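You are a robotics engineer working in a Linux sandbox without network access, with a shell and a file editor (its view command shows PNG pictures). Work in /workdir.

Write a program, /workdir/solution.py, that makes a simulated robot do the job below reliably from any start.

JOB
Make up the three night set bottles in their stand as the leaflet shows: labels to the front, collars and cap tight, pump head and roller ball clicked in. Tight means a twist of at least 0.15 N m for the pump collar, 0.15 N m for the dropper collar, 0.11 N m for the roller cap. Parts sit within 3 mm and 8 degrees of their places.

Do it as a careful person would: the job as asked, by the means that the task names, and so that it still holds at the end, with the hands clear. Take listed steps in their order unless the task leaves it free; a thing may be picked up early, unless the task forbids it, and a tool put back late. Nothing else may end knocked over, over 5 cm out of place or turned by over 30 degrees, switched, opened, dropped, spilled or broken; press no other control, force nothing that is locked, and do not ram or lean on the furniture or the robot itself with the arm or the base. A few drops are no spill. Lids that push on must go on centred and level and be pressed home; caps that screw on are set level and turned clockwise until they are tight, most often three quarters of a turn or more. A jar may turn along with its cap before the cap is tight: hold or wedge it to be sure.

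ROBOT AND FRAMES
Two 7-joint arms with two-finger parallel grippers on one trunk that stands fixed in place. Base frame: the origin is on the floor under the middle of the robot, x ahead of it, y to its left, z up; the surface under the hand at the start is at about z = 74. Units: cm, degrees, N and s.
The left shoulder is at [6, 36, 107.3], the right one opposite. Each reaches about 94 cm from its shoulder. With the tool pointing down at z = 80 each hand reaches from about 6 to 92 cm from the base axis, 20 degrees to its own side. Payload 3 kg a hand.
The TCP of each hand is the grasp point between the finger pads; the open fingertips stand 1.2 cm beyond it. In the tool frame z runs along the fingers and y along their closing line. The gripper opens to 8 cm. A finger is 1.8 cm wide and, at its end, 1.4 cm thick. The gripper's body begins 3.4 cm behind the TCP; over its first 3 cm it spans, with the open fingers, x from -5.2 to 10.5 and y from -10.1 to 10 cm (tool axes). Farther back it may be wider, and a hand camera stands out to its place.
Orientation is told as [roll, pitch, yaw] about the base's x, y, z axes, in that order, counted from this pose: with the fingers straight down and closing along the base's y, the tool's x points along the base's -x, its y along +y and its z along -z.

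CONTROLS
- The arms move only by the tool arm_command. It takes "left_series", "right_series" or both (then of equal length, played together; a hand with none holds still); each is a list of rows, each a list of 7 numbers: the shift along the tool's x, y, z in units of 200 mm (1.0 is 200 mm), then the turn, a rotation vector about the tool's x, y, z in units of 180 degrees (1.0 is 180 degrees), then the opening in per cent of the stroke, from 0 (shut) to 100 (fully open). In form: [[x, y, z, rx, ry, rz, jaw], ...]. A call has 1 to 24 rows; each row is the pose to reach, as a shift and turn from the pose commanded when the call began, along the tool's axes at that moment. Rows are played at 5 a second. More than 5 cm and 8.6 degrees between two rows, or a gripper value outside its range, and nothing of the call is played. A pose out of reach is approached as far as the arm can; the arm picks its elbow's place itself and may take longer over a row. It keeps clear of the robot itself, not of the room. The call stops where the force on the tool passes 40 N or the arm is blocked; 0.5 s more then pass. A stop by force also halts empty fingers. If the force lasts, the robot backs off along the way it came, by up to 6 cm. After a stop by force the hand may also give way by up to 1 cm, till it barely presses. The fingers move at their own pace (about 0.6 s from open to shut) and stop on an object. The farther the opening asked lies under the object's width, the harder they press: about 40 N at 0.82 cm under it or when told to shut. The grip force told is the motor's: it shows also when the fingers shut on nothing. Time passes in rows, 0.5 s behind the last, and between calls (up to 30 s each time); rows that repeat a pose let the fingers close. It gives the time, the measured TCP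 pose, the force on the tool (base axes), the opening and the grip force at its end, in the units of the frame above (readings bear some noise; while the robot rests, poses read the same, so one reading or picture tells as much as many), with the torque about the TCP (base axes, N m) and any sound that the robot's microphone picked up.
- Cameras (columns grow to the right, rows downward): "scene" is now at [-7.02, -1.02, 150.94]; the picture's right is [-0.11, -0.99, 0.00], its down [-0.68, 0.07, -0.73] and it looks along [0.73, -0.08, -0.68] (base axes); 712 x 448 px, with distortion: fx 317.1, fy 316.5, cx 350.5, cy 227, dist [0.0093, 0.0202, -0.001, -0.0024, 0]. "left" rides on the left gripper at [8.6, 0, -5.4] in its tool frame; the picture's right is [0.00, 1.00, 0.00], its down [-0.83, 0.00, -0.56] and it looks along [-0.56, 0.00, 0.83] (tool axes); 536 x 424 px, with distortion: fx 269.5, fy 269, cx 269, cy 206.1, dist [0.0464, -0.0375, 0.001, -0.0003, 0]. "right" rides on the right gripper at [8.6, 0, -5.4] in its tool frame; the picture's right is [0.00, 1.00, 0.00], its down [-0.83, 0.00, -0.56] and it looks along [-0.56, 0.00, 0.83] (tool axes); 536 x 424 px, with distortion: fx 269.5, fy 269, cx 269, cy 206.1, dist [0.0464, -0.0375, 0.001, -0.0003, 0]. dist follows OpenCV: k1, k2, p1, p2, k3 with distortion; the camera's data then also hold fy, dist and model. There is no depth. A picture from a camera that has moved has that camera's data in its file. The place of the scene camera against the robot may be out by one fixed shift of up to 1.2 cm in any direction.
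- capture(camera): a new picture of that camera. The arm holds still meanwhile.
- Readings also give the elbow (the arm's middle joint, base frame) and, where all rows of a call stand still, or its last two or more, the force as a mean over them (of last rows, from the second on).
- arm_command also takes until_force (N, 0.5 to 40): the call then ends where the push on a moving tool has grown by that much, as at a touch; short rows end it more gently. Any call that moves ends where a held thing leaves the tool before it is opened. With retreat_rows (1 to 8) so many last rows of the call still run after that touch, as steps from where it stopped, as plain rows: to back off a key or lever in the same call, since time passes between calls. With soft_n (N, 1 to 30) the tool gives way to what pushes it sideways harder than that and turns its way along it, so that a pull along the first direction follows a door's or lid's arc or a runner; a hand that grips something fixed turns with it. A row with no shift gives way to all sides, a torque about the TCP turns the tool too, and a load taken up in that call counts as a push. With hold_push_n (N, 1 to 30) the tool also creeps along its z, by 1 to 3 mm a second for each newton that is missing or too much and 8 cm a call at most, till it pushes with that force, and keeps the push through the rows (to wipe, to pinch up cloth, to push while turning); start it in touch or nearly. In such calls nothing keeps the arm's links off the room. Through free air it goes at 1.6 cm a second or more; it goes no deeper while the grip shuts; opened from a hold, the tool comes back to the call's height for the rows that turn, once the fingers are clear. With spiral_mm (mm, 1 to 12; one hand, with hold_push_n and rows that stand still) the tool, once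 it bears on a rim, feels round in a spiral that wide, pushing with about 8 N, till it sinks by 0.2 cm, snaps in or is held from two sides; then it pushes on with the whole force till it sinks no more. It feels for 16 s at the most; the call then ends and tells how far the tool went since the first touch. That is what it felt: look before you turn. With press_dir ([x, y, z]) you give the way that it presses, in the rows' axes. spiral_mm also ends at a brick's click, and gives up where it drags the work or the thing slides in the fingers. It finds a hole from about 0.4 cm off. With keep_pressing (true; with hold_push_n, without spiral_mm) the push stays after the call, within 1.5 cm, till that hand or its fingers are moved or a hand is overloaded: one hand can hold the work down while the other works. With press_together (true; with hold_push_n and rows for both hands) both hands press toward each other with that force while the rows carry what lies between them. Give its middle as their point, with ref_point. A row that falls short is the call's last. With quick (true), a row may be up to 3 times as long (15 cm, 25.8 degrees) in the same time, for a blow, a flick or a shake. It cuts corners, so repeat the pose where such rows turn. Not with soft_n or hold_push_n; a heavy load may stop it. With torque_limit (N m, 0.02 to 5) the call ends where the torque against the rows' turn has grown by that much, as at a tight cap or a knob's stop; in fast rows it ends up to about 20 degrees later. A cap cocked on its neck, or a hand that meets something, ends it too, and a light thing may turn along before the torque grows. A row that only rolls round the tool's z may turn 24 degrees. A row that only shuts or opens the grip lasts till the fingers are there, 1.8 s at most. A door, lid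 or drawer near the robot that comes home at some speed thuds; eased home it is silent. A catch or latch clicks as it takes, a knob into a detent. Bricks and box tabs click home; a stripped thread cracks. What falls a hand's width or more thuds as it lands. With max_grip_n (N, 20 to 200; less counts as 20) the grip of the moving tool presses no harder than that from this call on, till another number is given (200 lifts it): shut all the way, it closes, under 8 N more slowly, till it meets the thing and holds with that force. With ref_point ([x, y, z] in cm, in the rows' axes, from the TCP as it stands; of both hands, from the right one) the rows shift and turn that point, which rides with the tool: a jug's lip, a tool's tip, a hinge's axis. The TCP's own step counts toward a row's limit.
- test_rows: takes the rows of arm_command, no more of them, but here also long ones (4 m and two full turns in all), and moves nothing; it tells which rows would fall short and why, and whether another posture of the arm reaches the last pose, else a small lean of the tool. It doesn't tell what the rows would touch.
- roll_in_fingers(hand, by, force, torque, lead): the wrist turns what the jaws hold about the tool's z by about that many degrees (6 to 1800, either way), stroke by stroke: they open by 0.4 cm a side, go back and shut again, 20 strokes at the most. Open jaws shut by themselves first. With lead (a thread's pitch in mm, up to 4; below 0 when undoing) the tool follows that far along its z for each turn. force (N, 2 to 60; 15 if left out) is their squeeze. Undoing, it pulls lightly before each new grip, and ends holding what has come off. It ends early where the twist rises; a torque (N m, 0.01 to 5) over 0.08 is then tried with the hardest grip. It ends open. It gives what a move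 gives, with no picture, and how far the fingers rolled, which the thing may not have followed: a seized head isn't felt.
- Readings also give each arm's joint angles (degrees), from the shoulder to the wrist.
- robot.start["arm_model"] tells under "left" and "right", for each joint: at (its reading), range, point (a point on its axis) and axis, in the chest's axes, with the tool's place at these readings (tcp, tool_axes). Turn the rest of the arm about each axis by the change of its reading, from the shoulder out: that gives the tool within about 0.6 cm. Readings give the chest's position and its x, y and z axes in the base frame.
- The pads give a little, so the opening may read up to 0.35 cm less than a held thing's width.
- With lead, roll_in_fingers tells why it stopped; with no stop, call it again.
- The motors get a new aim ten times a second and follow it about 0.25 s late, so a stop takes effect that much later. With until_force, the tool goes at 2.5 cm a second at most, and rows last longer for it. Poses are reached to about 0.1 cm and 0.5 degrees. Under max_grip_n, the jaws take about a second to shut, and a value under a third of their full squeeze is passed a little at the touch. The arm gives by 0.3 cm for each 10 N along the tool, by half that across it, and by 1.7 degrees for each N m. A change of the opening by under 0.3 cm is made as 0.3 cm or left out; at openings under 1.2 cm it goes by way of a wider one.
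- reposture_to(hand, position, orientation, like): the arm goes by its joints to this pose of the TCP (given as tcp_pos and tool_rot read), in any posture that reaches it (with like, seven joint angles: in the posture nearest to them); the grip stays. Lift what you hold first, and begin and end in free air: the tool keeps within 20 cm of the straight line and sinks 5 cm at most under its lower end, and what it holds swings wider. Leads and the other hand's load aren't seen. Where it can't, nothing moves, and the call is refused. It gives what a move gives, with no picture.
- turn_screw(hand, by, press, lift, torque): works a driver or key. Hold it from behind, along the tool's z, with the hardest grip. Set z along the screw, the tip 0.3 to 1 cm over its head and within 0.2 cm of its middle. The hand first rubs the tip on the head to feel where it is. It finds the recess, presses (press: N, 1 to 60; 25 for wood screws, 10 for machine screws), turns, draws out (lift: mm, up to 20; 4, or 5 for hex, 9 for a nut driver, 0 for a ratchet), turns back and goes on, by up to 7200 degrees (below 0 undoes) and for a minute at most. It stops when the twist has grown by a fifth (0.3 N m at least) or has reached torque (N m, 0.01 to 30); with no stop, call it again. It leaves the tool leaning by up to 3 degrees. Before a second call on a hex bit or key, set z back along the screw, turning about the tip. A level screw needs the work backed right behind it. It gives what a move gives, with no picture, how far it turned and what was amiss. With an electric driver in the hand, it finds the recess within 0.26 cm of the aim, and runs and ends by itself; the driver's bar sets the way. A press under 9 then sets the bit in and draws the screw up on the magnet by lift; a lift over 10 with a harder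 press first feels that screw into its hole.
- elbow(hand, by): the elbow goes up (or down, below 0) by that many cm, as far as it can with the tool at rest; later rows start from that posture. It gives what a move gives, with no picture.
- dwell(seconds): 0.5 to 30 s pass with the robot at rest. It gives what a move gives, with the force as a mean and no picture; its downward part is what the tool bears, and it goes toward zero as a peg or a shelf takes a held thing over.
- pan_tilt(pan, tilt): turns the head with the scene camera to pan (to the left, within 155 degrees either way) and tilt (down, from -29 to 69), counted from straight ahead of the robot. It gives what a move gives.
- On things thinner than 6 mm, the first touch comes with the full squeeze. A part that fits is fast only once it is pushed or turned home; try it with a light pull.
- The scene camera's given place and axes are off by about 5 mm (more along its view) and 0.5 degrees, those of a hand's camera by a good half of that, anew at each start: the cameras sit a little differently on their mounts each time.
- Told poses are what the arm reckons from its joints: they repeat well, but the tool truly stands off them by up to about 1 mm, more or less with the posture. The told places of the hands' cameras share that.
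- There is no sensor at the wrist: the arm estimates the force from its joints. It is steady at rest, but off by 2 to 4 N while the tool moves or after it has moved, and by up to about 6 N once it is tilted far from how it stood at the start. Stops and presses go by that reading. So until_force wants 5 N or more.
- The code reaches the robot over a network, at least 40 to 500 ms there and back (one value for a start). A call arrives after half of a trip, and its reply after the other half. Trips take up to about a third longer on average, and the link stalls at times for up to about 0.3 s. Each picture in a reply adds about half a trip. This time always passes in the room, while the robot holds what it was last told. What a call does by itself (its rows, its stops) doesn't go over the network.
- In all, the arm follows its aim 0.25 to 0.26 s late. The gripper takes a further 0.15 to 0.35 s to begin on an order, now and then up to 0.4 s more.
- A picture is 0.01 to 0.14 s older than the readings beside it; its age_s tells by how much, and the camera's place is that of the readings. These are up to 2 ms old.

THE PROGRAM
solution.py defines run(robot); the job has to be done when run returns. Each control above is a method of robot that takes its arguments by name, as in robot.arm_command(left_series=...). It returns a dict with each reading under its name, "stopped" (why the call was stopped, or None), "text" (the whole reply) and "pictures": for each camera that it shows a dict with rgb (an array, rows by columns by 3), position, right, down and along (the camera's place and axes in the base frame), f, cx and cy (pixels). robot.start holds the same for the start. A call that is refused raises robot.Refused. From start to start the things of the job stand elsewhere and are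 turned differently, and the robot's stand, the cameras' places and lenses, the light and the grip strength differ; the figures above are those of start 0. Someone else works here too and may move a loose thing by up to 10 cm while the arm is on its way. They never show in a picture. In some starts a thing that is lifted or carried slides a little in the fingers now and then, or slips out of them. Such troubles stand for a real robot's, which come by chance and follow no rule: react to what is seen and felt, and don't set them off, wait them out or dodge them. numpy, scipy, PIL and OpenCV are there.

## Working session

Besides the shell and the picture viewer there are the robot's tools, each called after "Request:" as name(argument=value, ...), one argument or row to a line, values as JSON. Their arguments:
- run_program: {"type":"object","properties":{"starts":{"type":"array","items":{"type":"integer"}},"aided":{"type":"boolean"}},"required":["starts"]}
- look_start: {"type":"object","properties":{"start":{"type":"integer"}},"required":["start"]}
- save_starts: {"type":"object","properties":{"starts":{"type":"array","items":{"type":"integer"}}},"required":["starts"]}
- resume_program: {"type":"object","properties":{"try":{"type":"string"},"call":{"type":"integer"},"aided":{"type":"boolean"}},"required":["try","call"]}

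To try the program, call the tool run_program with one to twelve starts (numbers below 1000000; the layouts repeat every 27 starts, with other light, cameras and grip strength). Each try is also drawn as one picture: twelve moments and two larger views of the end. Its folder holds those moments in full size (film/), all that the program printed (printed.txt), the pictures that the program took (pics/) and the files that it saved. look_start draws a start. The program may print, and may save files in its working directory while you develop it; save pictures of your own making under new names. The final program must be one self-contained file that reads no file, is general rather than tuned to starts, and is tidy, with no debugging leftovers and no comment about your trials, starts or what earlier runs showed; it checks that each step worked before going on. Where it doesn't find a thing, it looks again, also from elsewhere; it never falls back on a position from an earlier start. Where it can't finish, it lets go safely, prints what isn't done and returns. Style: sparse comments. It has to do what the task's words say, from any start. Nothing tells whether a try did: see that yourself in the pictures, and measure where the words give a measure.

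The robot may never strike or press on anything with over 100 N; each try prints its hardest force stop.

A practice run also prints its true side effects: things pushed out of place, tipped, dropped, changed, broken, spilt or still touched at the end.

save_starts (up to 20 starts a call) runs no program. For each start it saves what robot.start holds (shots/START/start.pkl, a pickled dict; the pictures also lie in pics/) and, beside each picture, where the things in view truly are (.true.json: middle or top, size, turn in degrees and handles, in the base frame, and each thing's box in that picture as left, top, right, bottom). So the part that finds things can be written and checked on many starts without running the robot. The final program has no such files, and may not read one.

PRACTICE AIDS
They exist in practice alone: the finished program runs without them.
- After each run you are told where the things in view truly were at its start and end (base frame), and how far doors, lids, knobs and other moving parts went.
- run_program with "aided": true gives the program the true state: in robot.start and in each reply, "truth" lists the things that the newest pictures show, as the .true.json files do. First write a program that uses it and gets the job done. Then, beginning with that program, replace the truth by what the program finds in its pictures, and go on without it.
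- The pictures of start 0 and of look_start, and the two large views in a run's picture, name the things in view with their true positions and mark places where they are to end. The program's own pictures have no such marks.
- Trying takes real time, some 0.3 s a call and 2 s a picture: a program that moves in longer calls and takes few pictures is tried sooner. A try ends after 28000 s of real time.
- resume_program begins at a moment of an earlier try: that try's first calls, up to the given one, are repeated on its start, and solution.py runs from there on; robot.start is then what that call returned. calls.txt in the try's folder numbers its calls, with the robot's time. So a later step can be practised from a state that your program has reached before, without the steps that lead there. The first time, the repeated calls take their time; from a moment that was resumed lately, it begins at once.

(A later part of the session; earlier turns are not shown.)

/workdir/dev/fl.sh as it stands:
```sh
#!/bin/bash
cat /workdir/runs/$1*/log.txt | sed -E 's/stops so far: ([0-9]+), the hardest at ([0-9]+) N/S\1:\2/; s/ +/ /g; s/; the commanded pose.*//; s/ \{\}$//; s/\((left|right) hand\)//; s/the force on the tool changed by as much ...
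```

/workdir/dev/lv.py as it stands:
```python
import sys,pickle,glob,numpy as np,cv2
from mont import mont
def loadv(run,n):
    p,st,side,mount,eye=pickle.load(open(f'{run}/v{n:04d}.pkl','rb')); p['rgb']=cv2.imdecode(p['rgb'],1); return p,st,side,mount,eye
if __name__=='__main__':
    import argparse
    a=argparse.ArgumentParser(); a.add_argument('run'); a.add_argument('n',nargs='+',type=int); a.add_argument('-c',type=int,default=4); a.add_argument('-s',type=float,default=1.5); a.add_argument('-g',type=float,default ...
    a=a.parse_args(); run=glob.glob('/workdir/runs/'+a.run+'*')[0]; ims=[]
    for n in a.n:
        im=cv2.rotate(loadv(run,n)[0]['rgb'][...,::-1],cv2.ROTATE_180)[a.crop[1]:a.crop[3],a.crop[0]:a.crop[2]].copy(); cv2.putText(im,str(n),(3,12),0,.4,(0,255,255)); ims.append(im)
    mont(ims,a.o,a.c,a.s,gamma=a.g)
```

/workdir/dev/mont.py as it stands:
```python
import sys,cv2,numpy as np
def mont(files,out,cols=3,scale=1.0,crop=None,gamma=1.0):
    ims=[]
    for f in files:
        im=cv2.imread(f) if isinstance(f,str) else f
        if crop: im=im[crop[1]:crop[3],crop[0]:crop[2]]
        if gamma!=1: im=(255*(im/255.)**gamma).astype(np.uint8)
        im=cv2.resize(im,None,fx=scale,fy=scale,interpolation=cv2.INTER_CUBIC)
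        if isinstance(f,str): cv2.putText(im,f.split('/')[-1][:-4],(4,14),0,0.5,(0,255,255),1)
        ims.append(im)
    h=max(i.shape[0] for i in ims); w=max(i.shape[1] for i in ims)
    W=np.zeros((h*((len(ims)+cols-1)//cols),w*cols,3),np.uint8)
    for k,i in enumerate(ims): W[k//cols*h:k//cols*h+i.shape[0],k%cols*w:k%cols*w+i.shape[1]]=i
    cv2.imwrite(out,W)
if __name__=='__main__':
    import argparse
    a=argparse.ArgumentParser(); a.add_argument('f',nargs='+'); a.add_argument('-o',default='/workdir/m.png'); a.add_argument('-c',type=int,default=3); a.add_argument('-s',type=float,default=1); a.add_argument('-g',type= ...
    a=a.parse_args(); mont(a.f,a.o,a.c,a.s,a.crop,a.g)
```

Request:
run_program(
  starts=[3,34],
  aided=true,
)

```text
start 3: the program ran to its end; ended at 13667 s after 7710 calls; force stops 0; side effects: none; picture: runs/052_start3/film.png
truly, at the start (base frame, cm): bottle stand middle [72.9, 4.2, 75.4], turned -94.0 degrees; lotion bottle middle [76.0, 34.5, 79.4], turned -76.0 degrees; serum bottle middle [77.2, -14.7, 78.4], turned -104.0 degrees; eye gel bottle middle [76.0, 24.0, 78.0], turned -102.0 degrees; pump stem middle [76.5, 41.0, 79.8], turned -90.0 degrees; dropper pipette middle [79.5, -31.5, 79.2], turned -84.0 degrees; pump collar middle [69.0, 37.0, 75.3], turned -90.0 degrees; pump head middle [69.2, 27.8, 75.3], turned -20.0 degrees; dropper collar middle [70.6, -18.9, 75.3], turned -84.0 degrees; roller ball middle [72.6, -32.3, 75.7], turned -84.0 degrees; roller cap middle [75.2, -24.5, 76.0], turned -84.0 degrees; left serum tray middle [73.0, 31.5, 78.2], turned -90.0 degrees; right serum tray middle [75.0, -22.5, 77.3], turned -84.0 degrees
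truly, at the end (base frame, cm): bottle stand middle [72.9, 4.2, 75.4], turned -96.0 degrees; lotion bottle middle [73.6, 10.6, 79.8], turned -6.0 degrees; serum bottle middle [72.9, 4.2, 78.8], turned -97.0 degrees; eye gel bottle middle [72.3, -1.7, 78.4], turned -95.0 degrees; pump stem middle [63.1, 12.8, 75.0], turned 53.0 degrees; dropper pipette middle [79.5, -31.5, 79.2], turned -84.0 degrees; pump collar middle [60.1, 14.1, 75.5], turned 65.0 degrees; pump head middle [69.2, 27.8, 75.3], turned -20.0 degrees; dropper collar middle [70.6, -18.9, 75.3], turned -84.0 degrees; roller ball middle [72.6, -32.3, 75.7], turned -84.0 degrees; roller cap middle [75.2, -24.5, 76.0], turned -84.0 degrees; left serum tray middle [73.0, 31.5, 78.2], turned -90.0 degrees
Not done: pump collar, pump head, pipette, dropper collar, roller ball, roller cap

start 34: the program ran to its end; ended at 7047 s after 4886 calls; force stops 2, the hardest at 43 N; side effects: none; picture: runs/052_start34/film.png
truly, at the start (base frame, cm): bottle stand middle [80.0, -10.0, 75.4], turned -90.0 degrees; lotion bottle middle [82.1, 19.4, 79.4], turned -77.0 degrees; serum bottle middle [81.3, -30.2, 78.4], turned -100.0 degrees; eye gel bottle middle [81.9, 8.9, 78.0], turned -103.0 degrees; pump stem middle [82.7, 25.9, 79.8], turned -91.0 degrees; dropper pipette middle [84.8, -46.8, 79.2], turned -80.0 degrees; pump collar middle [75.1, 22.0, 75.3], turned -91.0 degrees; pump head middle [75.2, 12.8, 75.3], turned -21.0 degrees; dropper collar middle [75.0, -34.9, 75.3], turned -80.0 degrees; roller ball middle [77.9, -48.1, 75.7], turned -80.0 degrees; roller cap middle [80.0, -40.1, 76.0], turned -80.0 degrees; left serum tray middle [79.0, 16.5, 78.2], turned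 -91.0 degrees; right serum tray middle [79.7, -38.1, 77.3], turned -80.0 degrees
truly, at the end (base frame, cm): bottle stand middle [66.1, -5.0, 75.4], turned -91.0 degrees; lotion bottle middle [66.2, -0.4, 80.1], turned -1.0 degrees; serum bottle middle [66.1, -5.2, 78.9], turned -91.0 degrees; eye gel bottle middle [66.0, -11.0, 78.4], turned -91.0 degrees; dropper pipette middle [84.8, -46.8, 79.2], turned -80.0 degrees; pump collar middle [66.1, -3.5, 84.6], turned 136.0 degrees; pump head middle [65.4, -4.5, 86.4], turned -111.0 degrees; dropper collar middle [75.0, -34.9, 75.3], turned -80.0 degrees; roller ball middle [77.9, -48.1, 75.7], turned -80.0 degrees; roller cap middle [80.0, -40.1, 76.0], turned -80.0 degrees; right serum tray middle [79.7, -38.1, 77.3], turned -80.0 degrees
Not done: pump head, pipette, dropper collar, roller ball, roller cap
```

```bash
cd /workdir; du -sh runs/052*; grep -v "^\[[0-9]*\]   " runs/052_start3/log.txt | cut -c1-210 | head -110
```

```text
78M	runs/052_start3
578M	runs/052_start34
[0] == survey
[11] -- find_stand [72.93  4.21 73.97] e[ 0.03  0.01 -0.03] eyaw -0.6 tilt 0.0/0 fit[0.57, 0.88] like[0.37, 0.53]
[15] -- calibrate right [-0.13 -0.24  0.15 -0.03 -0.01  0.01] [72.93  4.21 73.99] e[ 0.03  0.01 -0.01] eyaw -0.6 tilt 0.0/0 cali[0.85]
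[15] -- find_things 
     right tray 0.00 [ 75.25 -22.74  74.04] e[ 0.25 -0.24  0.04] eyaw 179.6 tilt 0.0/0
     serum bottle 0.38 [ 77.25 -14.74  74.44] e[ 0.05 -0.04  0.04] eyaw 0.7 tilt 0.0/0
     dropper collar 0.76 [ 70.65 -18.95  74.44] e[ 0.05 -0.05  0.04] tilt 0.0/0
     roller cap 0.47 [ 75.26 -24.51  74.4 ] e[ 0.06 -0.01  0.  ] tilt 0.0/0
     pipette 0.64 [ 79.49 -31.57  80.65] e[-0.01 -0.07  0.05] tilt 0.0/0
     roller ball 0.56 [ 72.59 -32.32  75.41] e[-0.01 -0.02  0.01] tilt 0.0/0 fit[0.07, 0.1, 0.7, 0.2] like[0.01, 0.03, 0.56, 0.08]
[25] -- find_stand [72.87  4.19 74.01] e[-0.03 -0.01  0.01] eyaw -0.2 tilt 0.0/0 fit[0.44, 0.72] like[0.47, 0.67]
[29] -- calibrate left [-0.    0.01 -0.46  0.3   0.01 -0.14] [72.93  4.2  74.05] e[0.03 0.   0.05] eyaw -0.4 tilt 0.0/0 cali[0.74]
[29] -- find_things 
     left tray 0.00 [73.2  31.45 74.02] e[ 0.2  -0.05  0.02] eyaw -179.0 tilt 0.0/0
     lotion bottle 0.38 [76.07 34.48 74.45] e[ 0.07 -0.02  0.05] eyaw -89.0 tilt 0.0/0
     eye gel bottle 0.39 [76.08 24.02 74.46] e[0.08 0.02 0.06] eyaw 0.7 tilt 0.0/0
     pump collar 0.65 [69.09 36.96 74.43] e[ 0.09 -0.04  0.03] tilt 0.0/0
     pump stem 0.61 [76.56 40.98 82.46] e[ 0.06 -0.02  0.06] tilt 0.0/0
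     pump head 0.48 [69.55 28.45 74.47] e[ 0.09 -0.06  0.07] eyaw 1.3 tilt 0.0/0 fit[0.18, 0.22, 0.58, 0.19] like[0.09, 0.12, 0.43, 0.07]
[29] == bring_stand_near
[29] == fit_part lotion bottle
[33] -- track_stand True [72.92  4.22 74.11] e[0.02 0.02 0.11] eyaw -0.5 tilt 0.0/0 fit[0.59]
[33] -- inspect lotion bottle 
[37] -- measure lotion bottle [75.97 34.46 74.5 ] e[-0.03 -0.04  0.1 ] eyaw -90.2 tilt 0.0/0 fit[0.56] like[0.38]
[39] -- still_there lotion bottle True fit[0.49]
[45] -- pick lotion bottle left yaw -76 pitch -0 gap 3.81
[49] -- check_load lotion bottle False [73.44 10.61 80.02] e[0.04 0.01 0.12] eyaw -90.4 tilt 0.3/0 fit[0.37]
[49] -- still_there stand True fit[0.58]
[56] -- lower lotion bottle left 0.01 [-0.04 -0.03  0.01]
[63] -- track_stand True [72.9   4.21 74.12] e[0.   0.01 0.12] eyaw -0.4 tilt 0.0/0 fit[0.64]
[63] -- inspect lotion bottle lotion  [73.43 10.54 75.  ] e[ 0.03 -0.06  0.2 ] eyaw -90.6 tilt 0.6/0 fit[0.55]
[63] -- sits lotion bottle True miss [ 0.06 -0.07  0.08] [73.46 10.52 75.  ] e[ 0.06 -0.08  0.2 ] eyaw -90.9 tilt 0.8/0 fit[0.57]
[63] == fit_part serum bottle
[69] -- track_stand True [72.94  4.21 74.04] e[0.04 0.01 0.04] eyaw -0.7 tilt 0.0/0 fit[0.72]
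[69] -- inspect serum bottle 
[73] -- measure serum bottle [ 77.24 -14.66  74.43] e[0.04 0.04 0.03] eyaw 1.4 tilt 0.0/0 fit[0.7] like[0.34]
[75] -- still_there serum bottle True fit[0.83]
[79] -- pick serum bottle right yaw 77 pitch -12 gap 3.21
[82] -- check_load serum bottle False [72.93  4.18 79.78] e[ 0.03 -0.02  0.08] eyaw 0.5 tilt 0.3/0 fit[0.66]
[82] -- still_there stand True fit[0.86]
[88] -- lower serum bottle left -0.04 [ 0.   -0.01 -0.04]
[95] -- track_stand True [72.94  4.21 74.02] e[0.04 0.01 0.02] eyaw -0.7 tilt 0.0/0 fit[0.65]
[95] -- inspect serum bottle serum b [72.9   4.16 74.88] e[ 0.   -0.04  0.08] eyaw -0.4 tilt 0.3/0 fit[0.71]
[95] -- sits serum bottle True miss [-0.04 -0.05  0.09] [72.9   4.16 74.91] e[-0.   -0.04  0.11] eyaw -0.5 tilt 0.4/0 fit[0.71]
[95] == fit_part eye gel bottle
[102] -- track_stand True [72.94  4.2  74.05] e[ 0.04 -0.    0.05] eyaw -0.3 tilt 0.0/0 fit[0.56]
[102] -- inspect eye gel bottle 
[107] -- measure eye gel bottle [76.03 23.97 74.48] e[ 0.03 -0.03  0.08] eyaw 0.2 tilt 0.0/0 fit[0.59] like[0.42]
[109] -- still_there eye gel bottle True fit[0.55]
[116] -- pick eye gel bottle left yaw -102 pitch 0 gap 2.59
[120] -- check_load eye gel bottle False [72.5  -1.69 79.92] e[0.   0.01 0.02] eyaw 0.5 tilt 0.1/0 fit[0.55]
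[120] -- still_there stand True fit[0.82]
[126] -- check_load eye gel bottle False [72.46 -1.82 76.52] e[ 0.06 -0.02  0.12] eyaw 0.5 tilt 0.2/0 fit[0.47]
[128] -- lower eye gel bottle left 0.06 [-0.29  0.09  0.06]
[135] -- track_stand True [72.79  4.28 74.03] e[ 0.09 -0.02  0.03] eyaw 0.0 tilt 0.0/0 fit[0.62]
[135] -- inspect eye gel bottle eye gel [72.02 -1.67 74.88] e[-0.18 -0.07  0.08] eyaw 0.0 tilt 1.0/0 fit[0.41]
[135] -- sits eye gel bottle True miss [-0.05  0.02  0.08] [72.22 -1.67 74.91] e[ 0.02 -0.07  0.11] eyaw -0.2 tilt 0.3/0 fit[0.58]
[135] == fit_part pump stem
[139] -- track_stand True [72.77  4.36 74.03] e[0.07 0.06 0.03] eyaw -0.0 tilt 0.0/0 fit[0.53]
[139] -- inspect pump stem lotion  [73.4  10.6  74.97] e[ 0.1  -0.1   0.17] eyaw -90.4 tilt 0.7/0 fit[0.61]
[143] -- measure pump stem [76.51 40.96 82.5 ] e[ 0.01 -0.04  0.1 ] tilt 0.0/0 fit[0.53] like[0.43]
[145] -- still_there pump stem True fit[0.53]
[149] -- pick pump stem left yaw 0 pitch 0 gap 1.08
[152] -- check_load pump stem False [73.21 10.58 95.72] e[ 0.01 -0.02  0.12] tilt 0.3/0 fit[0.55]
[152] -- still_there stand True fit[0.55]
[160] -- lower pump stem left 0.82 [0.13 0.02 0.82]
[167] -- track_stand True [72.76  4.39 74.03] e[0.06 0.09 0.03] eyaw -0.0 tilt 0.0/0 fit[0.58]
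[167] -- inspect pump stem lotion  [73.43 10.62 74.95] e[0.13 0.02 0.15] eyaw -90.6 tilt 0.7/0 | pump st [73.37 10.75 85.85] e[0.07 0.05 0.15] tilt 1.3/2 fit[0.51, 0.49]
[167] -- sits pump stem True miss [0.05 0.14 0.89] [73.36 10.75 85.84] e[0.06 0.05 0.14] tilt 1.9/2 fit[0.49]
[167] == fit_part pump collar
[171] -- track_stand True [72.8   4.31 74.02] e[0.1  0.01 0.02] eyaw -0.1 tilt 0.0/0 fit[0.55]
[171] -- inspect pump collar lotion  [73.45 10.55 74.95] e[ 0.15 -0.05  0.15] eyaw -91.0 tilt 0.2/0 | pump st [73.38 10.74 85.83] e[0.08 0.04 0.13] tilt 1.7/2 fit[0.52, 0.54]
[175] -- measure pump collar [69.04 36.99 74.46] e[ 0.04 -0.01  0.06] tilt 0.0/0 fit[0.83] like[0.58]
[177] -- still_there pump collar True fit[0.64]
[183] -- pick pump collar left yaw -0 pitch 0 gap 3.13
[187] -- check_load pump collar False [73.35 10.67 88.75] e[ 0.15 -0.03  0.05] tilt 0.3/0 fit[0.48]
[187] -- still_there stand True fit[0.43]
[191] -- check_load pump collar False [73.43 10.81 85.7 ] e[0.13 0.01 0.  ] tilt 0.2/0 fit[0.42]
[198] -- check_load pump collar False [73.37 10.78 85.7 ] e[ 0.07 -0.02  0.  ] tilt 0.2/0 fit[0.47]
[204] -- check_load pump collar False [73.43 10.71 85.77] e[0.13 0.01 0.07] tilt 0.3/0 fit[0.48]
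[211] -- lower pump collar left 0.11 [0.03 0.05 0.11]
[213] == start_thread
[219] -- bottle_rose False true [74.8, 84.8] fit[0.46, 0.24]
[223] -- after_drop h 3.08 true [73.4, 10.7, 85.4] t2 fit[0.65]
[228] -- bottle_rose False true [74.8, 84.8] fit[0.5, 0.33]
[232] -- after_drop h 4.24 true [73.3, 10.7, 85.4] t2 fit[0.6]
[237] -- bottle_rose False true [74.8, 84.8] fit[0.32, 0.29]
[243] -- after_drop h 5.49 true [73.2, 10.7, 85.4] t2 fit[0.59]
[248] -- bottle_rose False true [74.8, 84.8] fit[0.34, 0.3]
[253] -- after_drop h 3.50 true [73.2, 10.7, 85.4] t2 fit[0.56]
[258] -- bottle_rose True true [74.8, 84.8] fit[0.25, 0.26]
[261] == screw pump collar
[265] -- track_stand True [72.78  4.41 74.04] e[0.08 0.11 0.04] eyaw 0.0 tilt 0.0/0 fit[0.54]
[265] -- inspect pump collar lotion  [73.31 10.68 74.94] e[ 0.01 -0.02  0.14] eyaw -90.8 tilt 0.8/0 | pump st [73.29 10.78 85.84] e[-0.01 -0.02  0.14] tilt 0.9/1 | pump co [73.26 10.79 84.68] e[-0.04  0.09  0.1
[287] -- track_stand True [72.71  4.39 74.06] e[0.01 0.09 0.06] eyaw -0.3 tilt 0.0/0 fit[0.7]
[308] -- track_stand True [72.72  4.38 74.08] e[0.02 0.08 0.08] eyaw -0.4 tilt 0.0/0 fit[0.76]
[331] -- track_stand True [72.75  4.38 74.09] e[0.05 0.08 0.09] eyaw -0.2 tilt 0.0/0 fit[0.73]
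[352] -- track_stand True [72.73  4.37 74.1 ] e[0.03 0.07 0.1 ] eyaw -0.3 tilt 0.0/0 fit[0.7]
[374] -- track_stand True [72.76  4.4  74.1 ] e[0.06 0.1  0.1 ] eyaw -0.2 tilt 0.0/0 fit[0.7]
[395] -- track_stand True [72.74  4.41 74.09] e[0.04 0.11 0.09] eyaw -0.3 tilt 0.0/0 fit[0.66]
[416] -- track_stand True [72.75  4.42 74.1 ] e[0.05 0.12 0.1 ] eyaw -0.5 tilt 0.0/0 fit[0.65]
[438] -- track_stand True [72.76  4.38 74.11] e[0.06 0.08 0.11] eyaw -0.4 tilt 0.0/0 fit[0.69]
[460] -- track_stand True [72.75  4.37 74.11] e[0.05 0.07 0.11] eyaw -0.3 tilt 0.0/0 fit[0.69]
[481] -- track_stand True [72.79  4.36 74.11] e[0.09 0.06 0.11] eyaw -0.4 tilt 0.0/0 fit[0.71]
[502] -- track_stand True [72.76  4.37 74.11] e[0.06 0.07 0.11] eyaw -0.4 tilt 0.0/0 fit[0.69]
[522] -- track_stand True [72.79  4.36 74.11] e[-0.01  0.06  0.11] eyaw -0.4 tilt 0.0/0 fit[0.76]
[544] -- track_stand True [72.76  4.39 74.11] e[-0.04  0.09  0.11] eyaw -0.4 tilt 0.0/0 fit[0.64]
[564] -- track_stand True [72.77  4.34 74.11] e[-0.03  0.04  0.11] eyaw -0.4 tilt 0.0/0 fit[0.7]
[585] -- track_stand True [72.79  4.35 74.11] e[-0.01  0.05  0.11] eyaw -0.4 tilt 0.0/0 fit[0.7]
[606] -- track_stand True [72.77  4.36 74.1 ] e[-0.03  0.06  0.1 ] eyaw -0.4 tilt 0.0/0 fit[0.67]
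```

```bash
cd /workdir; f=runs/052_start3/log.txt; grep -E "\] (==|!!|-- (bottle_rose|after_drop|sits|FAILED))" $f | cut -c1-150 | sed -n '24,75p'; grep -c "find_things" $f; grep "!!" $f | cut -d' ' -f2- | sort | uniq -c
```

```text
[902] == let_go
[902] == fit_part pump collar
[902] == start_thread
[909] -- bottle_rose False true [74.8, 84.8] fit[0.47, 0.31]
[913] -- after_drop h 3.02 true [73.4, 10.7, 85.5] t5 fit[0.48]
[918] -- bottle_rose False true [74.8, 84.8] fit[0.49, 0.27]
[922] -- after_drop h 4.24 true [73.5, 10.6, 85.4] t2 fit[0.5]
[927] -- bottle_rose False true [74.8, 84.8] fit[0.49, 0.33]
[932] -- after_drop h 5.51 true [73.5, 10.6, 85.4] t2 fit[0.51]
[937] -- bottle_rose False true [74.8, 84.8] fit[0.5, 0.32]
[941] -- after_drop h 3.50 true [73.6, 10.7, 85.4] t5 fit[0.5]
[947] -- bottle_rose False true [74.8, 84.8] fit[0.51, 0.31]
[952] -- after_drop h 4.76 true [73.5, 10.7, 85.4] t5 fit[0.54]
[957] -- bottle_rose False true [74.8, 84.8] fit[0.48, 0.33]
[961] -- after_drop h 5.96 true [73.5, 10.6, 85.4] t2 fit[0.51]
[967] -- bottle_rose False true [74.8, 84.8] fit[0.47, 0.31]
[971] -- after_drop h 4.02 true [73.5, 10.7, 85.4] t1 fit[0.7]
[976] -- bottle_rose False true [74.8, 84.8] fit[0.48, 0.25]
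[980] -- after_drop h 5.27 true [73.3, 10.8, 85.5] t6 fit[0.61]
[985] -- bottle_rose False true [74.8, 84.8] fit[0.49, 0.35]
[989] -- after_drop h 3.25 true [73.5, 10.7, 85.4] t1 fit[0.64]
[994] -- bottle_rose False true [74.8, 84.8] fit[0.47, 0.34]
[998] -- after_drop h 4.55 true [73.3, 10.7, 85.4] t5 fit[0.64]
[1003] -- bottle_rose False true [74.8, 84.8] fit[0.44, 0.34]
[1008] -- after_drop h 5.77 true [69.6, 10.1, 89.1] t37 fit[0.22]
[1013] == level_collar
[1030] == level_collar
[1047] == level_collar
[1064] == level_collar
[1081] == level_collar
[1099] == level_collar
[1116] == level_collar
[1133] == level_collar
[1150] == level_collar
[1167] == level_collar
[1184] == level_collar
[1201] == level_collar
[1218] == level_collar
[1235] == level_collar
[1252] == level_collar
[1270] == level_collar
[1287] == level_collar
[1304] == level_collar
[1321] == level_collar
[1338] == level_collar
[1356] == level_collar
[1373] == level_collar
[1390] == level_collar
[1407] == level_collar
[1424] == level_collar
[1441] == level_collar
[1458] == level_collar
2
      1 !! Not done: pump collar, pump head, pipette, dropper collar, roller ball, roller cap
      5 !! the pump collar doesn't find its thread
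      1 !! the pump collar doesn't get tight
```

```bash
cd /workdir; f=runs/052_start34/log.txt; grep -E "\] (==|!!|-- (bottle_rose|after_drop|sits|FAILED|lower|pick|calib))" $f | cut -c1-170 | head -70;  grep "!!" $f | cut -d' ' -f2- | sort | uniq -c; grep -c bottle_rose $f
```

```text
[0] == survey
[15] -- calibrate right [-0.24  0.36 -0.55  0.13 -0.1   0.05] [ 80.01 -10.01  73.88] e[ 0.01 -0.01 -0.12] eyaw 0.3 tilt 0.0/0 cali[0.84]
[28] -- calibrate left [ 0.16  0.15 -0.01 -0.25 -0.28  0.08] [ 80.07 -10.    73.88] e[ 0.07 -0.   -0.12] eyaw 0.2 tilt 0.0/0 cali[0.78]
[28] == bring_stand_near
[45] -- pick stand right yaw 0 pitch 0 gap 2.99
[45] == put_down
[52] -- lower stand left 0.08 [-0.03  0.03  0.08]
[56] == fit_part lotion bottle
[73] -- pick lotion bottle left yaw 13 pitch -12 gap 3.8
[82] -- lower lotion bottle left 0.17 [-0.04 -0.02  0.17]
[89] -- sits lotion bottle False miss [-0.04 -0.01  0.23] [65.98  1.45 74.9 ] e[-0.02  0.05  0.1 ] eyaw 91.9 tilt 0.4/0 fit[0.66]
[89] !! the lotion bottle doesn't sit right
[89] == let_go
[89] == fit_part lotion bottle
[103] -- pick lotion bottle left yaw -88 pitch 0 gap 3.83
[115] -- lower lotion bottle left 0.20 [-0.01 -0.05  0.2 ]
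[122] -- sits lotion bottle False miss [-0.   -0.06  0.23] [66.02  1.45 74.96] e[0.02 0.05 0.16] eyaw -0.0 tilt 0.3/0 fit[0.61]
[122] !! the lotion bottle doesn't sit right
[122] == let_go
[122] == fit_part lotion bottle
[136] -- pick lotion bottle left yaw -90 pitch 0 gap 3.8
[145] -- lower lotion bottle left 0.19 [-0.06 -0.    0.19]
[152] -- sits lotion bottle False miss [-0.07  0.08  0.19] [65.97  1.56 74.87] e[-0.03  0.16  0.07] eyaw -89.2 tilt 0.8/0 fit[0.73]
[152] !! the lotion bottle doesn't sit right
[152] == let_go
[152] == fit_part lotion bottle
[166] -- pick lotion bottle left yaw -88 pitch 0 gap 3.83
[178] -- lower lotion bottle left 0.20 [-0.   -0.05  0.2 ]
[185] -- sits lotion bottle True miss [-0.04  0.    0.05] [65.99  1.3  74.66] e[-0.01 -0.1  -0.14] eyaw -88.7 tilt 0.4/0 fit[0.52]
[185] == fit_part serum bottle
[200] -- pick serum bottle right yaw 81 pitch -12 gap 3.21
[215] -- lower serum bottle left 0.03 [-0.    0.04  0.03]
[222] -- sits serum bottle True miss [-0.02 -0.04  0.24] [65.97 -4.95 75.02] e[-0.03  0.05  0.22] eyaw 0.1 tilt 0.3/0 fit[0.7]
[222] == fit_part eye gel bottle
[233] -- pick eye gel bottle left yaw -13 pitch -12 gap 2.6
[233] == put_down
[243] -- lower eye gel bottle left 0.12 [0.01 0.09 0.12]
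[260] -- pick eye gel bottle left yaw -89 pitch 0 gap 2.6
[274] -- lower eye gel bottle left -0.00 [-0.04  0.05 -0.  ]
[281] -- sits eye gel bottle True miss [-0.03  0.03  0.05] [ 65.97 -10.95  74.83] e[-0.03  0.05  0.03] eyaw 1.1 tilt 0.4/0 fit[0.73]
[281] == fit_part pump stem
[295] -- pick pump stem left yaw 0 pitch 0 gap 1.1
[306] -- lower pump stem left 0.87 [ 0.01 -0.    0.87]
[313] -- sits pump stem True miss [0.03 0.17 0.84] [66.1   1.57 85.74] e[0.1  0.07 0.04] tilt 1.6/2 fit[0.7]
[313] == fit_part pump collar
[327] -- pick pump collar left yaw 0 pitch -0 gap 3.15
[334] -- lower pump collar left -0.12 [ 0.01 -0.05 -0.12]
[336] == start_thread
[342] -- bottle_rose False true [74.8, 84.8] fit[0.57, 0.39]
[346] -- after_drop h 2.92 true [66.0, 1.5, 85.4] t1 fit[0.82]
[351] -- bottle_rose False true [74.8, 84.8] fit[0.57, 0.38]
[356] -- after_drop h 4.30 true [66.0, 1.4, 85.4] t2 fit[0.68]
[361] -- bottle_rose False true [74.8, 84.8] fit[0.59, 0.4]
[365] -- after_drop h 5.46 true [65.9, 1.5, 85.4] t2 fit[0.77]
[371] -- bottle_rose False true [74.8, 84.8] fit[0.53, 0.41]
[375] -- after_drop h 3.56 true [65.9, 1.4, 85.4] t2 fit[0.7]
[380] -- bottle_rose False true [74.8, 84.8] fit[0.54, 0.3]
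[384] -- after_drop h 4.71 true [65.9, 1.5, 85.4] t1 fit[0.7]
[389] -- bottle_rose False true [74.8, 84.8] fit[0.56, 0.24]
[393] -- after_drop h 5.97 true [66.0, 1.4, 85.4] t1 fit[0.81]
[398] -- bottle_rose False true [74.8, 84.8] fit[0.57, 0.39]
[402] -- after_drop h 3.94 true [66.0, 1.5, 85.4] t2 fit[0.69]
[407] -- bottle_rose False true [74.8, 84.8] fit[0.52, 0.31]
[411] -- after_drop h 5.29 true [65.9, 1.5, 85.4] t2 fit[0.78]
[416] -- bottle_rose False true [74.8, 84.8] fit[0.56, 0.32]
[420] -- after_drop h 3.27 true [66.0, 1.5, 85.4] t2 fit[0.61]
[425] -- bottle_rose False true [74.8, 84.8] fit[0.54, 0.39]
[429] -- after_drop h 4.48 true [65.8, 1.6, 85.4] t5 fit[0.78]
[434] -- bottle_rose False true [74.8, 84.8] fit[0.53, 0.41]
[438] -- after_drop h 5.78 true [66.0, 1.4, 85.4] t2 fit[0.69]
      1 !! Not done: pump head, pipette, dropper collar, roller ball, roller cap
      3 !! the lotion bottle doesn't sit right
      3 !! the pump collar doesn't find its thread
      1 !! the pump collar doesn't get tight
      3 !! the pump head can't be found
      2 !! the pump head doesn't go in
      1 !! the pump head doesn't sit right
      1 !! the pump head is no longer where it was
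359
```

```bash
cd /workdir; f=runs/052_start34/log.txt; grep -E "\] (==|!!|-- (bottle_rose True|bottle_rose False true \[7[5-9]|sits|FAILED|lower|pick|calib))" $f | cut -c1-170 | sed -n '44,100p' | uniq -f1 -c; grep after_drop $f | awk '{print $9}' | sort | uniq -c;  grep after_drop $f | awk '{print $10}' | sort | uniq -c
```

```text
      1 [313] -- sits pump stem True miss [0.03 0.17 0.84] [66.1   1.57 85.74] e[0.1  0.07 0.04] tilt 1.6/2 fit[0.7]
      1 [313] == fit_part pump collar
      1 [327] -- pick pump collar left yaw 0 pitch -0 gap 3.15
      1 [334] -- lower pump collar left -0.12 [ 0.01 -0.05 -0.12]
      1 [336] == start_thread
      1 [1110] !! the pump collar doesn't find its thread
      1 [1110] == let_go
      1 [1110] == fit_part pump collar
      1 [1110] == start_thread
      1 [1883] !! the pump collar doesn't find its thread
      1 [1883] == let_go
      1 [1883] == fit_part pump collar
      1 [1883] == start_thread
      1 [2661] !! the pump collar doesn't find its thread
      1 [2661] == let_go
      1 [2661] == fit_part pump collar
      1 [2661] == start_thread
      1 [3065] -- bottle_rose True true [75.4, 85.6] fit[0.44, 0.49]
      1 [3068] == screw pump collar
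      1 [3700] !! the pump collar doesn't get tight
      1 [3700] == let_go
      1 [3700] == fit_part pump collar
      1 [3700] == start_thread
      1 [3877] == level_collar
      1 [4466] -- bottle_rose True true [75.8, 85.9] fit[0.42, 0.47]
      1 [4469] == screw pump collar
      1 [4498] -- sits pump collar True miss [-0.05 -0.03 -0.02] [66.16  1.42 84.32] e[0.06 0.02 0.02] tilt 0.4/0 fit[0.6]
      1 [4498] == fit_part pump head
      1 [4513] -- pick pump head left yaw -107 pitch 0 gap 1.74
      1 [4519] -- lower pump head left 0.37 [ 0.03 -0.04  0.37]
      1 [4519] == click_in pump head
      1 [4527] -- sits pump head False miss [-0.06  0.06 -0.71] [66.08  1.55 86.41] e[0.04 0.04 0.11] eyaw 1.9 tilt 1.2/1 fit[0.73]
      1 [4527] !! the pump head doesn't sit right
      1 [4527] == let_go
      1 [4527] == fit_part pump head
      1 [4541] -- pick pump head left yaw -5 pitch -1 gap 1.74
      1 [4634] -- FAILED lower {}
      1 [4634] !! the pump head doesn't go in
      1 [4634] == let_go
      1 [4635] == put_down
      1 [4737] -- FAILED lower {}
      1 [4737] !! the pump head doesn't go in
      1 [4739] == fit_part pump head
      1 [4748] -- FAILED measure pump head {'fit': [0.18], 'likeness': [0.02]}
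      1 [4748] !! the pump head is no longer where it was
      1 [4748] == let_go
      1 [4748] == fit_part pump head
      1 [4748] == search pump head
      1 [4793] !! the pump head can't be found
      1 [4793] == let_go
      1 [4793] == fit_part pump head
      1 [4793] == search pump head
      1 [4839] !! the pump head can't be found
      1 [4839] == let_go
      1 [4839] == fit_part pump head
      1 [4839] == search pump head
      1 [4885] !! the pump head can't be found
     20 85.2]
    332 85.4]
      4 85.5]
      1 85.7]
     36 t0
     80 t1
    157 t2
      1 t3
     15 t4
     52 t5
     14 t6
      1 t7
      1 t8
```

```bash
cd /workdir/dev; grep -n "capture" ../runs/052_start3/log.txt | head -24 | tr '\n' ' '; python3 lv.py 052_start3/ 19 21 23 35 37 61 63 1008 --crop 0 0 536 424 -s 0.9
```

```text
4:[3]   capture scene 6:[5]   capture right 8:[7]   capture right 10:[9]   capture right 12:[11]   capture right 15:[13]   capture right 17:[15]   capture right 29:[19]   capture left 31:[21]   capture left 33:[23]   capture left 35:[25]   capture left 38:[27]   capture left 40:[29]   capture left 52:[31]   capture left 54:[33]   capture left 58:[35]   capture left 60:[37]   capture left 63:[39]   capture left 75:[49]   capture left 90:[61]   capture left 92:[63]   capture left 100:[67]   capture right 102:[69]   capture right 106:[71]   capture right Traceback (most recent call last):
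  File "/workdir/dev/lv.py", line 10, in <module>
    im=cv2.rotate(loadv(run,n)[0]['rgb'][...,::-1],cv2.ROTATE_180)[a.crop[1]:a.crop[3],a.crop[0]:a.crop[2]].copy(); cv2.putText(im,str(n),(3,12),0,.4,(0,255,255)); ims.append(im)
                  ~~~~~^^^^^^^
  File "/workdir/dev/lv.py", line 4, in loadv
    p,st,side,mount,eye=pickle.load(open(f'{run}/v{n:04d}.pkl','rb')); p['rgb']=cv2.imdecode(p['rgb'],1); return p,st,side,mount,eye
                                    ~~~~^^^^^^^^^^^^^^^^^^^^^^^^^^^^
NotADirectoryError: [Errno 20] Not a directory: '/workdir/runs/052_start3/v0031.pkl/v0019.pkl'
```

```bash
cd /workdir
sed -n '/^    def check(tag)/,$p' runs/042*/solution.py | tail -n +7; dev/fl.sh 042 150 | sed -E 's/\| lotion.*//' | head -60;  sed -n '/^    def check(tag)/,$p' runs/043*/solution.py | tail -n +7
```

```text
    A = tool_axes(60); P = np.array([73.5, 10.56, 87.5])
    a.open(4.4); a.shift([0, 0, 3]); a.move(P + UP * 2.5, A); a.open(1.6); a.move(P + UP * .5, A, 1)
    a.settle(P + UP * .2, A, within=.05)
    a.shift([0, 0, -.6], .1, until_force=5); a.grip(60); TT()
    done = 0
    for d in (1.2, .5, .45):
        a.shift(D * d, .5); done += d; TT()
        for sgn in (-1, 1, -1, 1):
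            a.play([(np.zeros(3), UP * sgn * 8 * k) for k in range(1, 23)]); TT()
    a.shift(-D * done, .5); TT(); a.open(2); TT()
    a.shift([0, 0, 5]); TT()
[1] 252s l arm_3 p[73.49 10.63 86.45] r[0.1, -0.2, 75.9] F[-0.9, -1.2, 3.7] Tz-0.02 g4.37/0.0 S1:56
[2] 253s l arm_3 p[73.46 10.61 89.42] r[0.1, -0.2, 75.8] F[-2.3, 0.7, 0.4] Tz-0.1 g4.37/0.1 S1:56
[3] 254s l arm_3 p[73.48 10.55 90. ] r[-0.2, 0.1, 59.8] F[-1.6, -0.4, 0.1] Tz-0.07 g4.37/0.1 S1:56
[4] 256s l arm_3 p[73.45 10.54 89.99] r[-0.1, 0.1, 59.8] F[-2.6, 0.1, 0.8] Tz0.04 g1.57/0.1 S1:56
[5] 257s l arm_3 p[73.53 10.56 88.02] r[-0.2, 0.1, 59.8] F[-1.0, -0.3, 2.8] Tz0.05 g1.57/0.0 S1:56
[6] 258s l arm_2 p[73.56 10.58 87.69] r[-0.1, 0.1, 59.8] F[-0.6, 0.2, 1.1] Tz0.06 g1.57/0.1 S1:56
[7] 259s l arm_2 p[73.44 10.57 87.67] r[-0.1, 0.1, 59.8] F[-1.0, 0.3, 1.1] Tz0.08 g1.57/0.0 S1:56
[8] 260s l arm_2 p[73.56 10.56 87.69] r[-0.1, 0.1, 59.8] F[-0.3, 0.0, 0.3] Tz-0.01 g1.57/0.1 S1:56
[9] 260s l arm_2 p[73.46 10.54 87.77] r[-0.2, 0.1, 59.8] F[-0.6, -1.2, 0.6] Tz-0.09 g1.57/0.1 S1:56
[10] 262s l arm_6 {'until_force': 5} p[73.48 10.59 87.52] r[-0.1, 0.0, 59.8] F[-1.5, -0.9, 2.5] Tz0.08 g1.57/0.0 S1:56 stopped in row 5 : F
[11] 264s l arm_4 {'max_grip_n': 60} p[73.48 10.6 87.56] r[-0.1, 0.0, 59.8] F[-2.5, 0.6, 3.1] Tz-0.04 g1.08/31.5 S1:56
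[12] TRUE pump col [73.4, 10.5, 85.4] [84.5, 86.3] y-24.0 t1 | pump ste [73.5, 10.5, 83.1] [77.9, 88.3] y-55.0 t1 
[13] 265s l arm_3 p[73.47 10.59 87.51] r[-0.7, -0.1, 60.0] F[-0.3, 0.5, 22.6] Tz0.19 g1.05/32.7 S1:56
[14] TRUE pump col [73.4, 10.5, 85.3] [84.4, 86.3] y-23.0 t1 | pump ste [73.5, 10.5, 83.1] [77.9, 88.3] y-55.0 t1 
[15] 270s l arm_22 p[73.45 10.47 87.46] r[-0.6, 0.3, -115.8] F[-0.7, 1.0, 22.9] Tz-0.13 g1.08/31.7 S1:56
[16] TRUE pump col [73.5, 10.6, 85.3] [84.4, 86.3] y161.0 t1 | pump ste [73.5, 10.6, 83.0] [77.8, 88.3] y131.0 t1 
[17] 276s l arm_22 p[73.47 10.6 87.5 ] r[-0.4, 0.4, 60.0] F[0.4, 1.2, 21.1] Tz-0.02 g1.08/31.7 S1:56
[18] TRUE pump col [73.4, 10.5, 85.3] [84.4, 86.3] y-23.0 t1 | pump ste [73.5, 10.5, 83.1] [77.9, 88.3] y-54.0 t1 
[19] 281s l arm_22 p[73.43 10.53 87.45] r[-0.1, 0.3, -115.8] F[-2.1, -2.3, 19.7] Tz0.03 g1.08/31.9 S1:56
[20] TRUE pump col [73.5, 10.6, 85.3] [84.4, 86.2] y161.0 t0 | pump ste [73.5, 10.6, 83.1] [77.8, 88.3] y131.0 t1 
[21] 286s l arm_22 p[73.5 10.59 87.5 ] r[-0.3, 0.6, 60.0] F[0.4, 1.5, 18.4] Tz0.11 g1.08/32.3 S1:56
[22] TRUE pump col [73.5, 10.5, 85.4] [84.4, 86.3] y-23.0 t0 | pump ste [73.5, 10.5, 83.1] [77.9, 88.3] y-53.0 t0 
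[23] 287s l arm_2 p[73.49 10.61 87.48] r[-0.4, 0.6, 59.9] F[0.2, 0.7, 25.3] Tz0.08 g1.08/32.2 S1:56
[24] TRUE pump col [73.4, 10.5, 85.3] [84.4, 86.3] y-23.0 t1 | pump ste [73.5, 10.5, 83.1] [77.9, 88.3] y-53.0 t1 
[25] 292s l arm_22 p[73.41 10.51 87.43] r[-0.4, 0.9, -116.0] F[-3.5, -1.4, 25.4] Tz0.0 g1.08/31.9 S1:56
[26] TRUE pump col [73.5, 10.6, 85.3] [84.4, 86.2] y161.0 t1 | pump ste [73.5, 10.6, 83.0] [77.8, 88.3] y132.0 t1 
[27] 297s l arm_22 p[73.5 10.59 87.47] r[-0.3, 0.9, 60.2] F[-2.5, 1.8, 29.0] Tz-0.08 g1.08/31.7 S1:56
[28] TRUE pump col [73.5, 10.5, 85.3] [84.4, 86.3] y-23.0 t1 | pump ste [73.5, 10.5, 83.1] [77.8, 88.3] y-52.0 t1 
[29] 302s l arm_22 p[73.43 10.45 87.46] r[-0.5, 1.2, -115.7] F[-1.1, -0.9, 26.6] Tz0.04 g1.08/32.1 S1:56
[30] TRUE pump col [73.5, 10.6, 85.3] [84.4, 86.3] y162.0 t1 | pump ste [73.5, 10.6, 83.0] [77.8, 88.3] y133.0 t2 
[31] 307s l arm_22 p[73.5 10.65 87.46] r[-0.6, 1.4, 59.9] F[-2.8, 0.9, 27.5] Tz0.04 g1.08/32.1 S1:56
[32] TRUE pump col [73.4, 10.5, 85.3] [84.4, 86.3] y-23.0 t1 | pump ste [73.5, 10.5, 83.1] [77.8, 88.3] y-51.0 t1 
[33] 308s l arm_1 p[73.53 10.65 87.45] r[-0.7, 1.4, 59.9] F[-3.8, 1.5, 33.1] Tz0.02 g1.08/32.5 S1:56
[34] TRUE pump col [73.5, 10.5, 85.3] [84.4, 86.3] y-23.0 t1 | pump ste [73.5, 10.5, 83.1] [77.8, 88.3] y-51.0 t1 
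[35] 313s l arm_22 p[73.45 10.43 87.42] r[-0.7, 1.4, -115.8] F[-2.6, 0.7, 33.6] Tz-0.11 g1.08/31.7 S1:56
[36] TRUE pump col [73.5, 10.6, 85.3] [84.3, 86.3] y162.0 t2 | pump ste [73.5, 10.6, 83.0] [77.8, 88.3] y137.0 t2 
[37] 318s l arm_22 p[73.49 10.63 87.46] r[-1.0, 1.2, 59.8] F[-1.9, 2.7, 36.5] Tz-0.17 g1.05/31.8 S1:56
[38] TRUE pump col [73.5, 10.5, 85.3] [84.4, 86.3] y-23.0 t1 | pump ste [73.5, 10.5, 83.0] [77.8, 88.3] y-47.0 t1 
[39] 323s l arm_22 p[73.47 10.45 87.42] r[-1.1, 1.0, -115.7] F[-2.8, -1.4, 33.4] Tz0.03 g1.08/31.9 S1:56
[40] TRUE pump col [73.5, 10.6, 85.3] [84.3, 86.3] y162.0 t1 | pump ste [73.5, 10.6, 83.0] [77.8, 88.3] y139.0 t1 
[41] 328s l arm_22 p[73.49 10.63 87.45] r[-1.3, 1.1, 59.8] F[-5.0, 3.4, 33.6] Tz0.0 g1.08/32.5 S1:56
[42] TRUE pump col [73.5, 10.5, 85.3] [84.4, 86.3] y-22.0 t1 | pump ste [73.5, 10.5, 83.0] [77.8, 88.3] y-45.0 t1 
[43] 330s l arm_5 p[73.54 10.63 87.55] r[-0.2, 1.2, 59.8] F[-2.2, -1.0, 1.9] Tz0.03 g1.08/31.3 S1:56
[44] TRUE pump col [73.5, 10.5, 85.4] [84.5, 86.3] y-22.0 t1 | pump ste [73.5, 10.5, 83.1] [77.9, 88.4] y-45.0 t1 
[45] 331s l arm_3 p[73.46 10.52 87.52] r[0.1, 1.4, 59.9] F[-0.5, -1.1, 2.3] Tz-0.11 g2.0/0.0 S1:56
[46] TRUE pump col [73.4, 10.5, 85.4] [84.4, 86.3] y-26.0 t1 | pump ste [73.5, 10.5, 83.1] [77.9, 88.3] y-48.0 t1 
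[47] 333s l arm_5 p[73.43 10.57 92.5 ] r[0.1, 1.4, 59.9] F[-0.9, -1.4, -0.3] Tz0.0 g2.0/0.1 S1:56
[48] TRUE pump col [73.4, 10.5, 85.4] [84.5, 86.3] y-27.0 t1 | pump ste [73.5, 10.5, 83.1] [77.9, 88.3] y-48.0 t1 
    import re
    A = tool_axes(-4); P = np.array([73.44, 10.57, 87.5])
    a.open(4.4); a.shift([0, 0, 3]); a.move(P + UP * 2.5, A); a.open(1.5); a.move(P + UP * .5, A, 1)
    for step in (1, 1.5, 2, 2, 2.5, 2.5, 3, 3, 3.5, 4, 4.5):
        a.move(P + UP * 1.7, A); a.settle(P + UP * 1.5, A, within=.05)
        rows = [(-UP * min(step * k, 1.5) + D * max(step * k - 1.5, 0), np.zeros(3)) for k in range(1, int(12 / step))]
        r = a.play(rows)
        a.move(P + UP * 1, A); TT()
        if _TR["pump collar"]["centre"][2] < 85.29 or any(f"at {n} N" in r["text"] for n in range(90, 300)): break
    a.shift([0, 0, 5]); TT()
```

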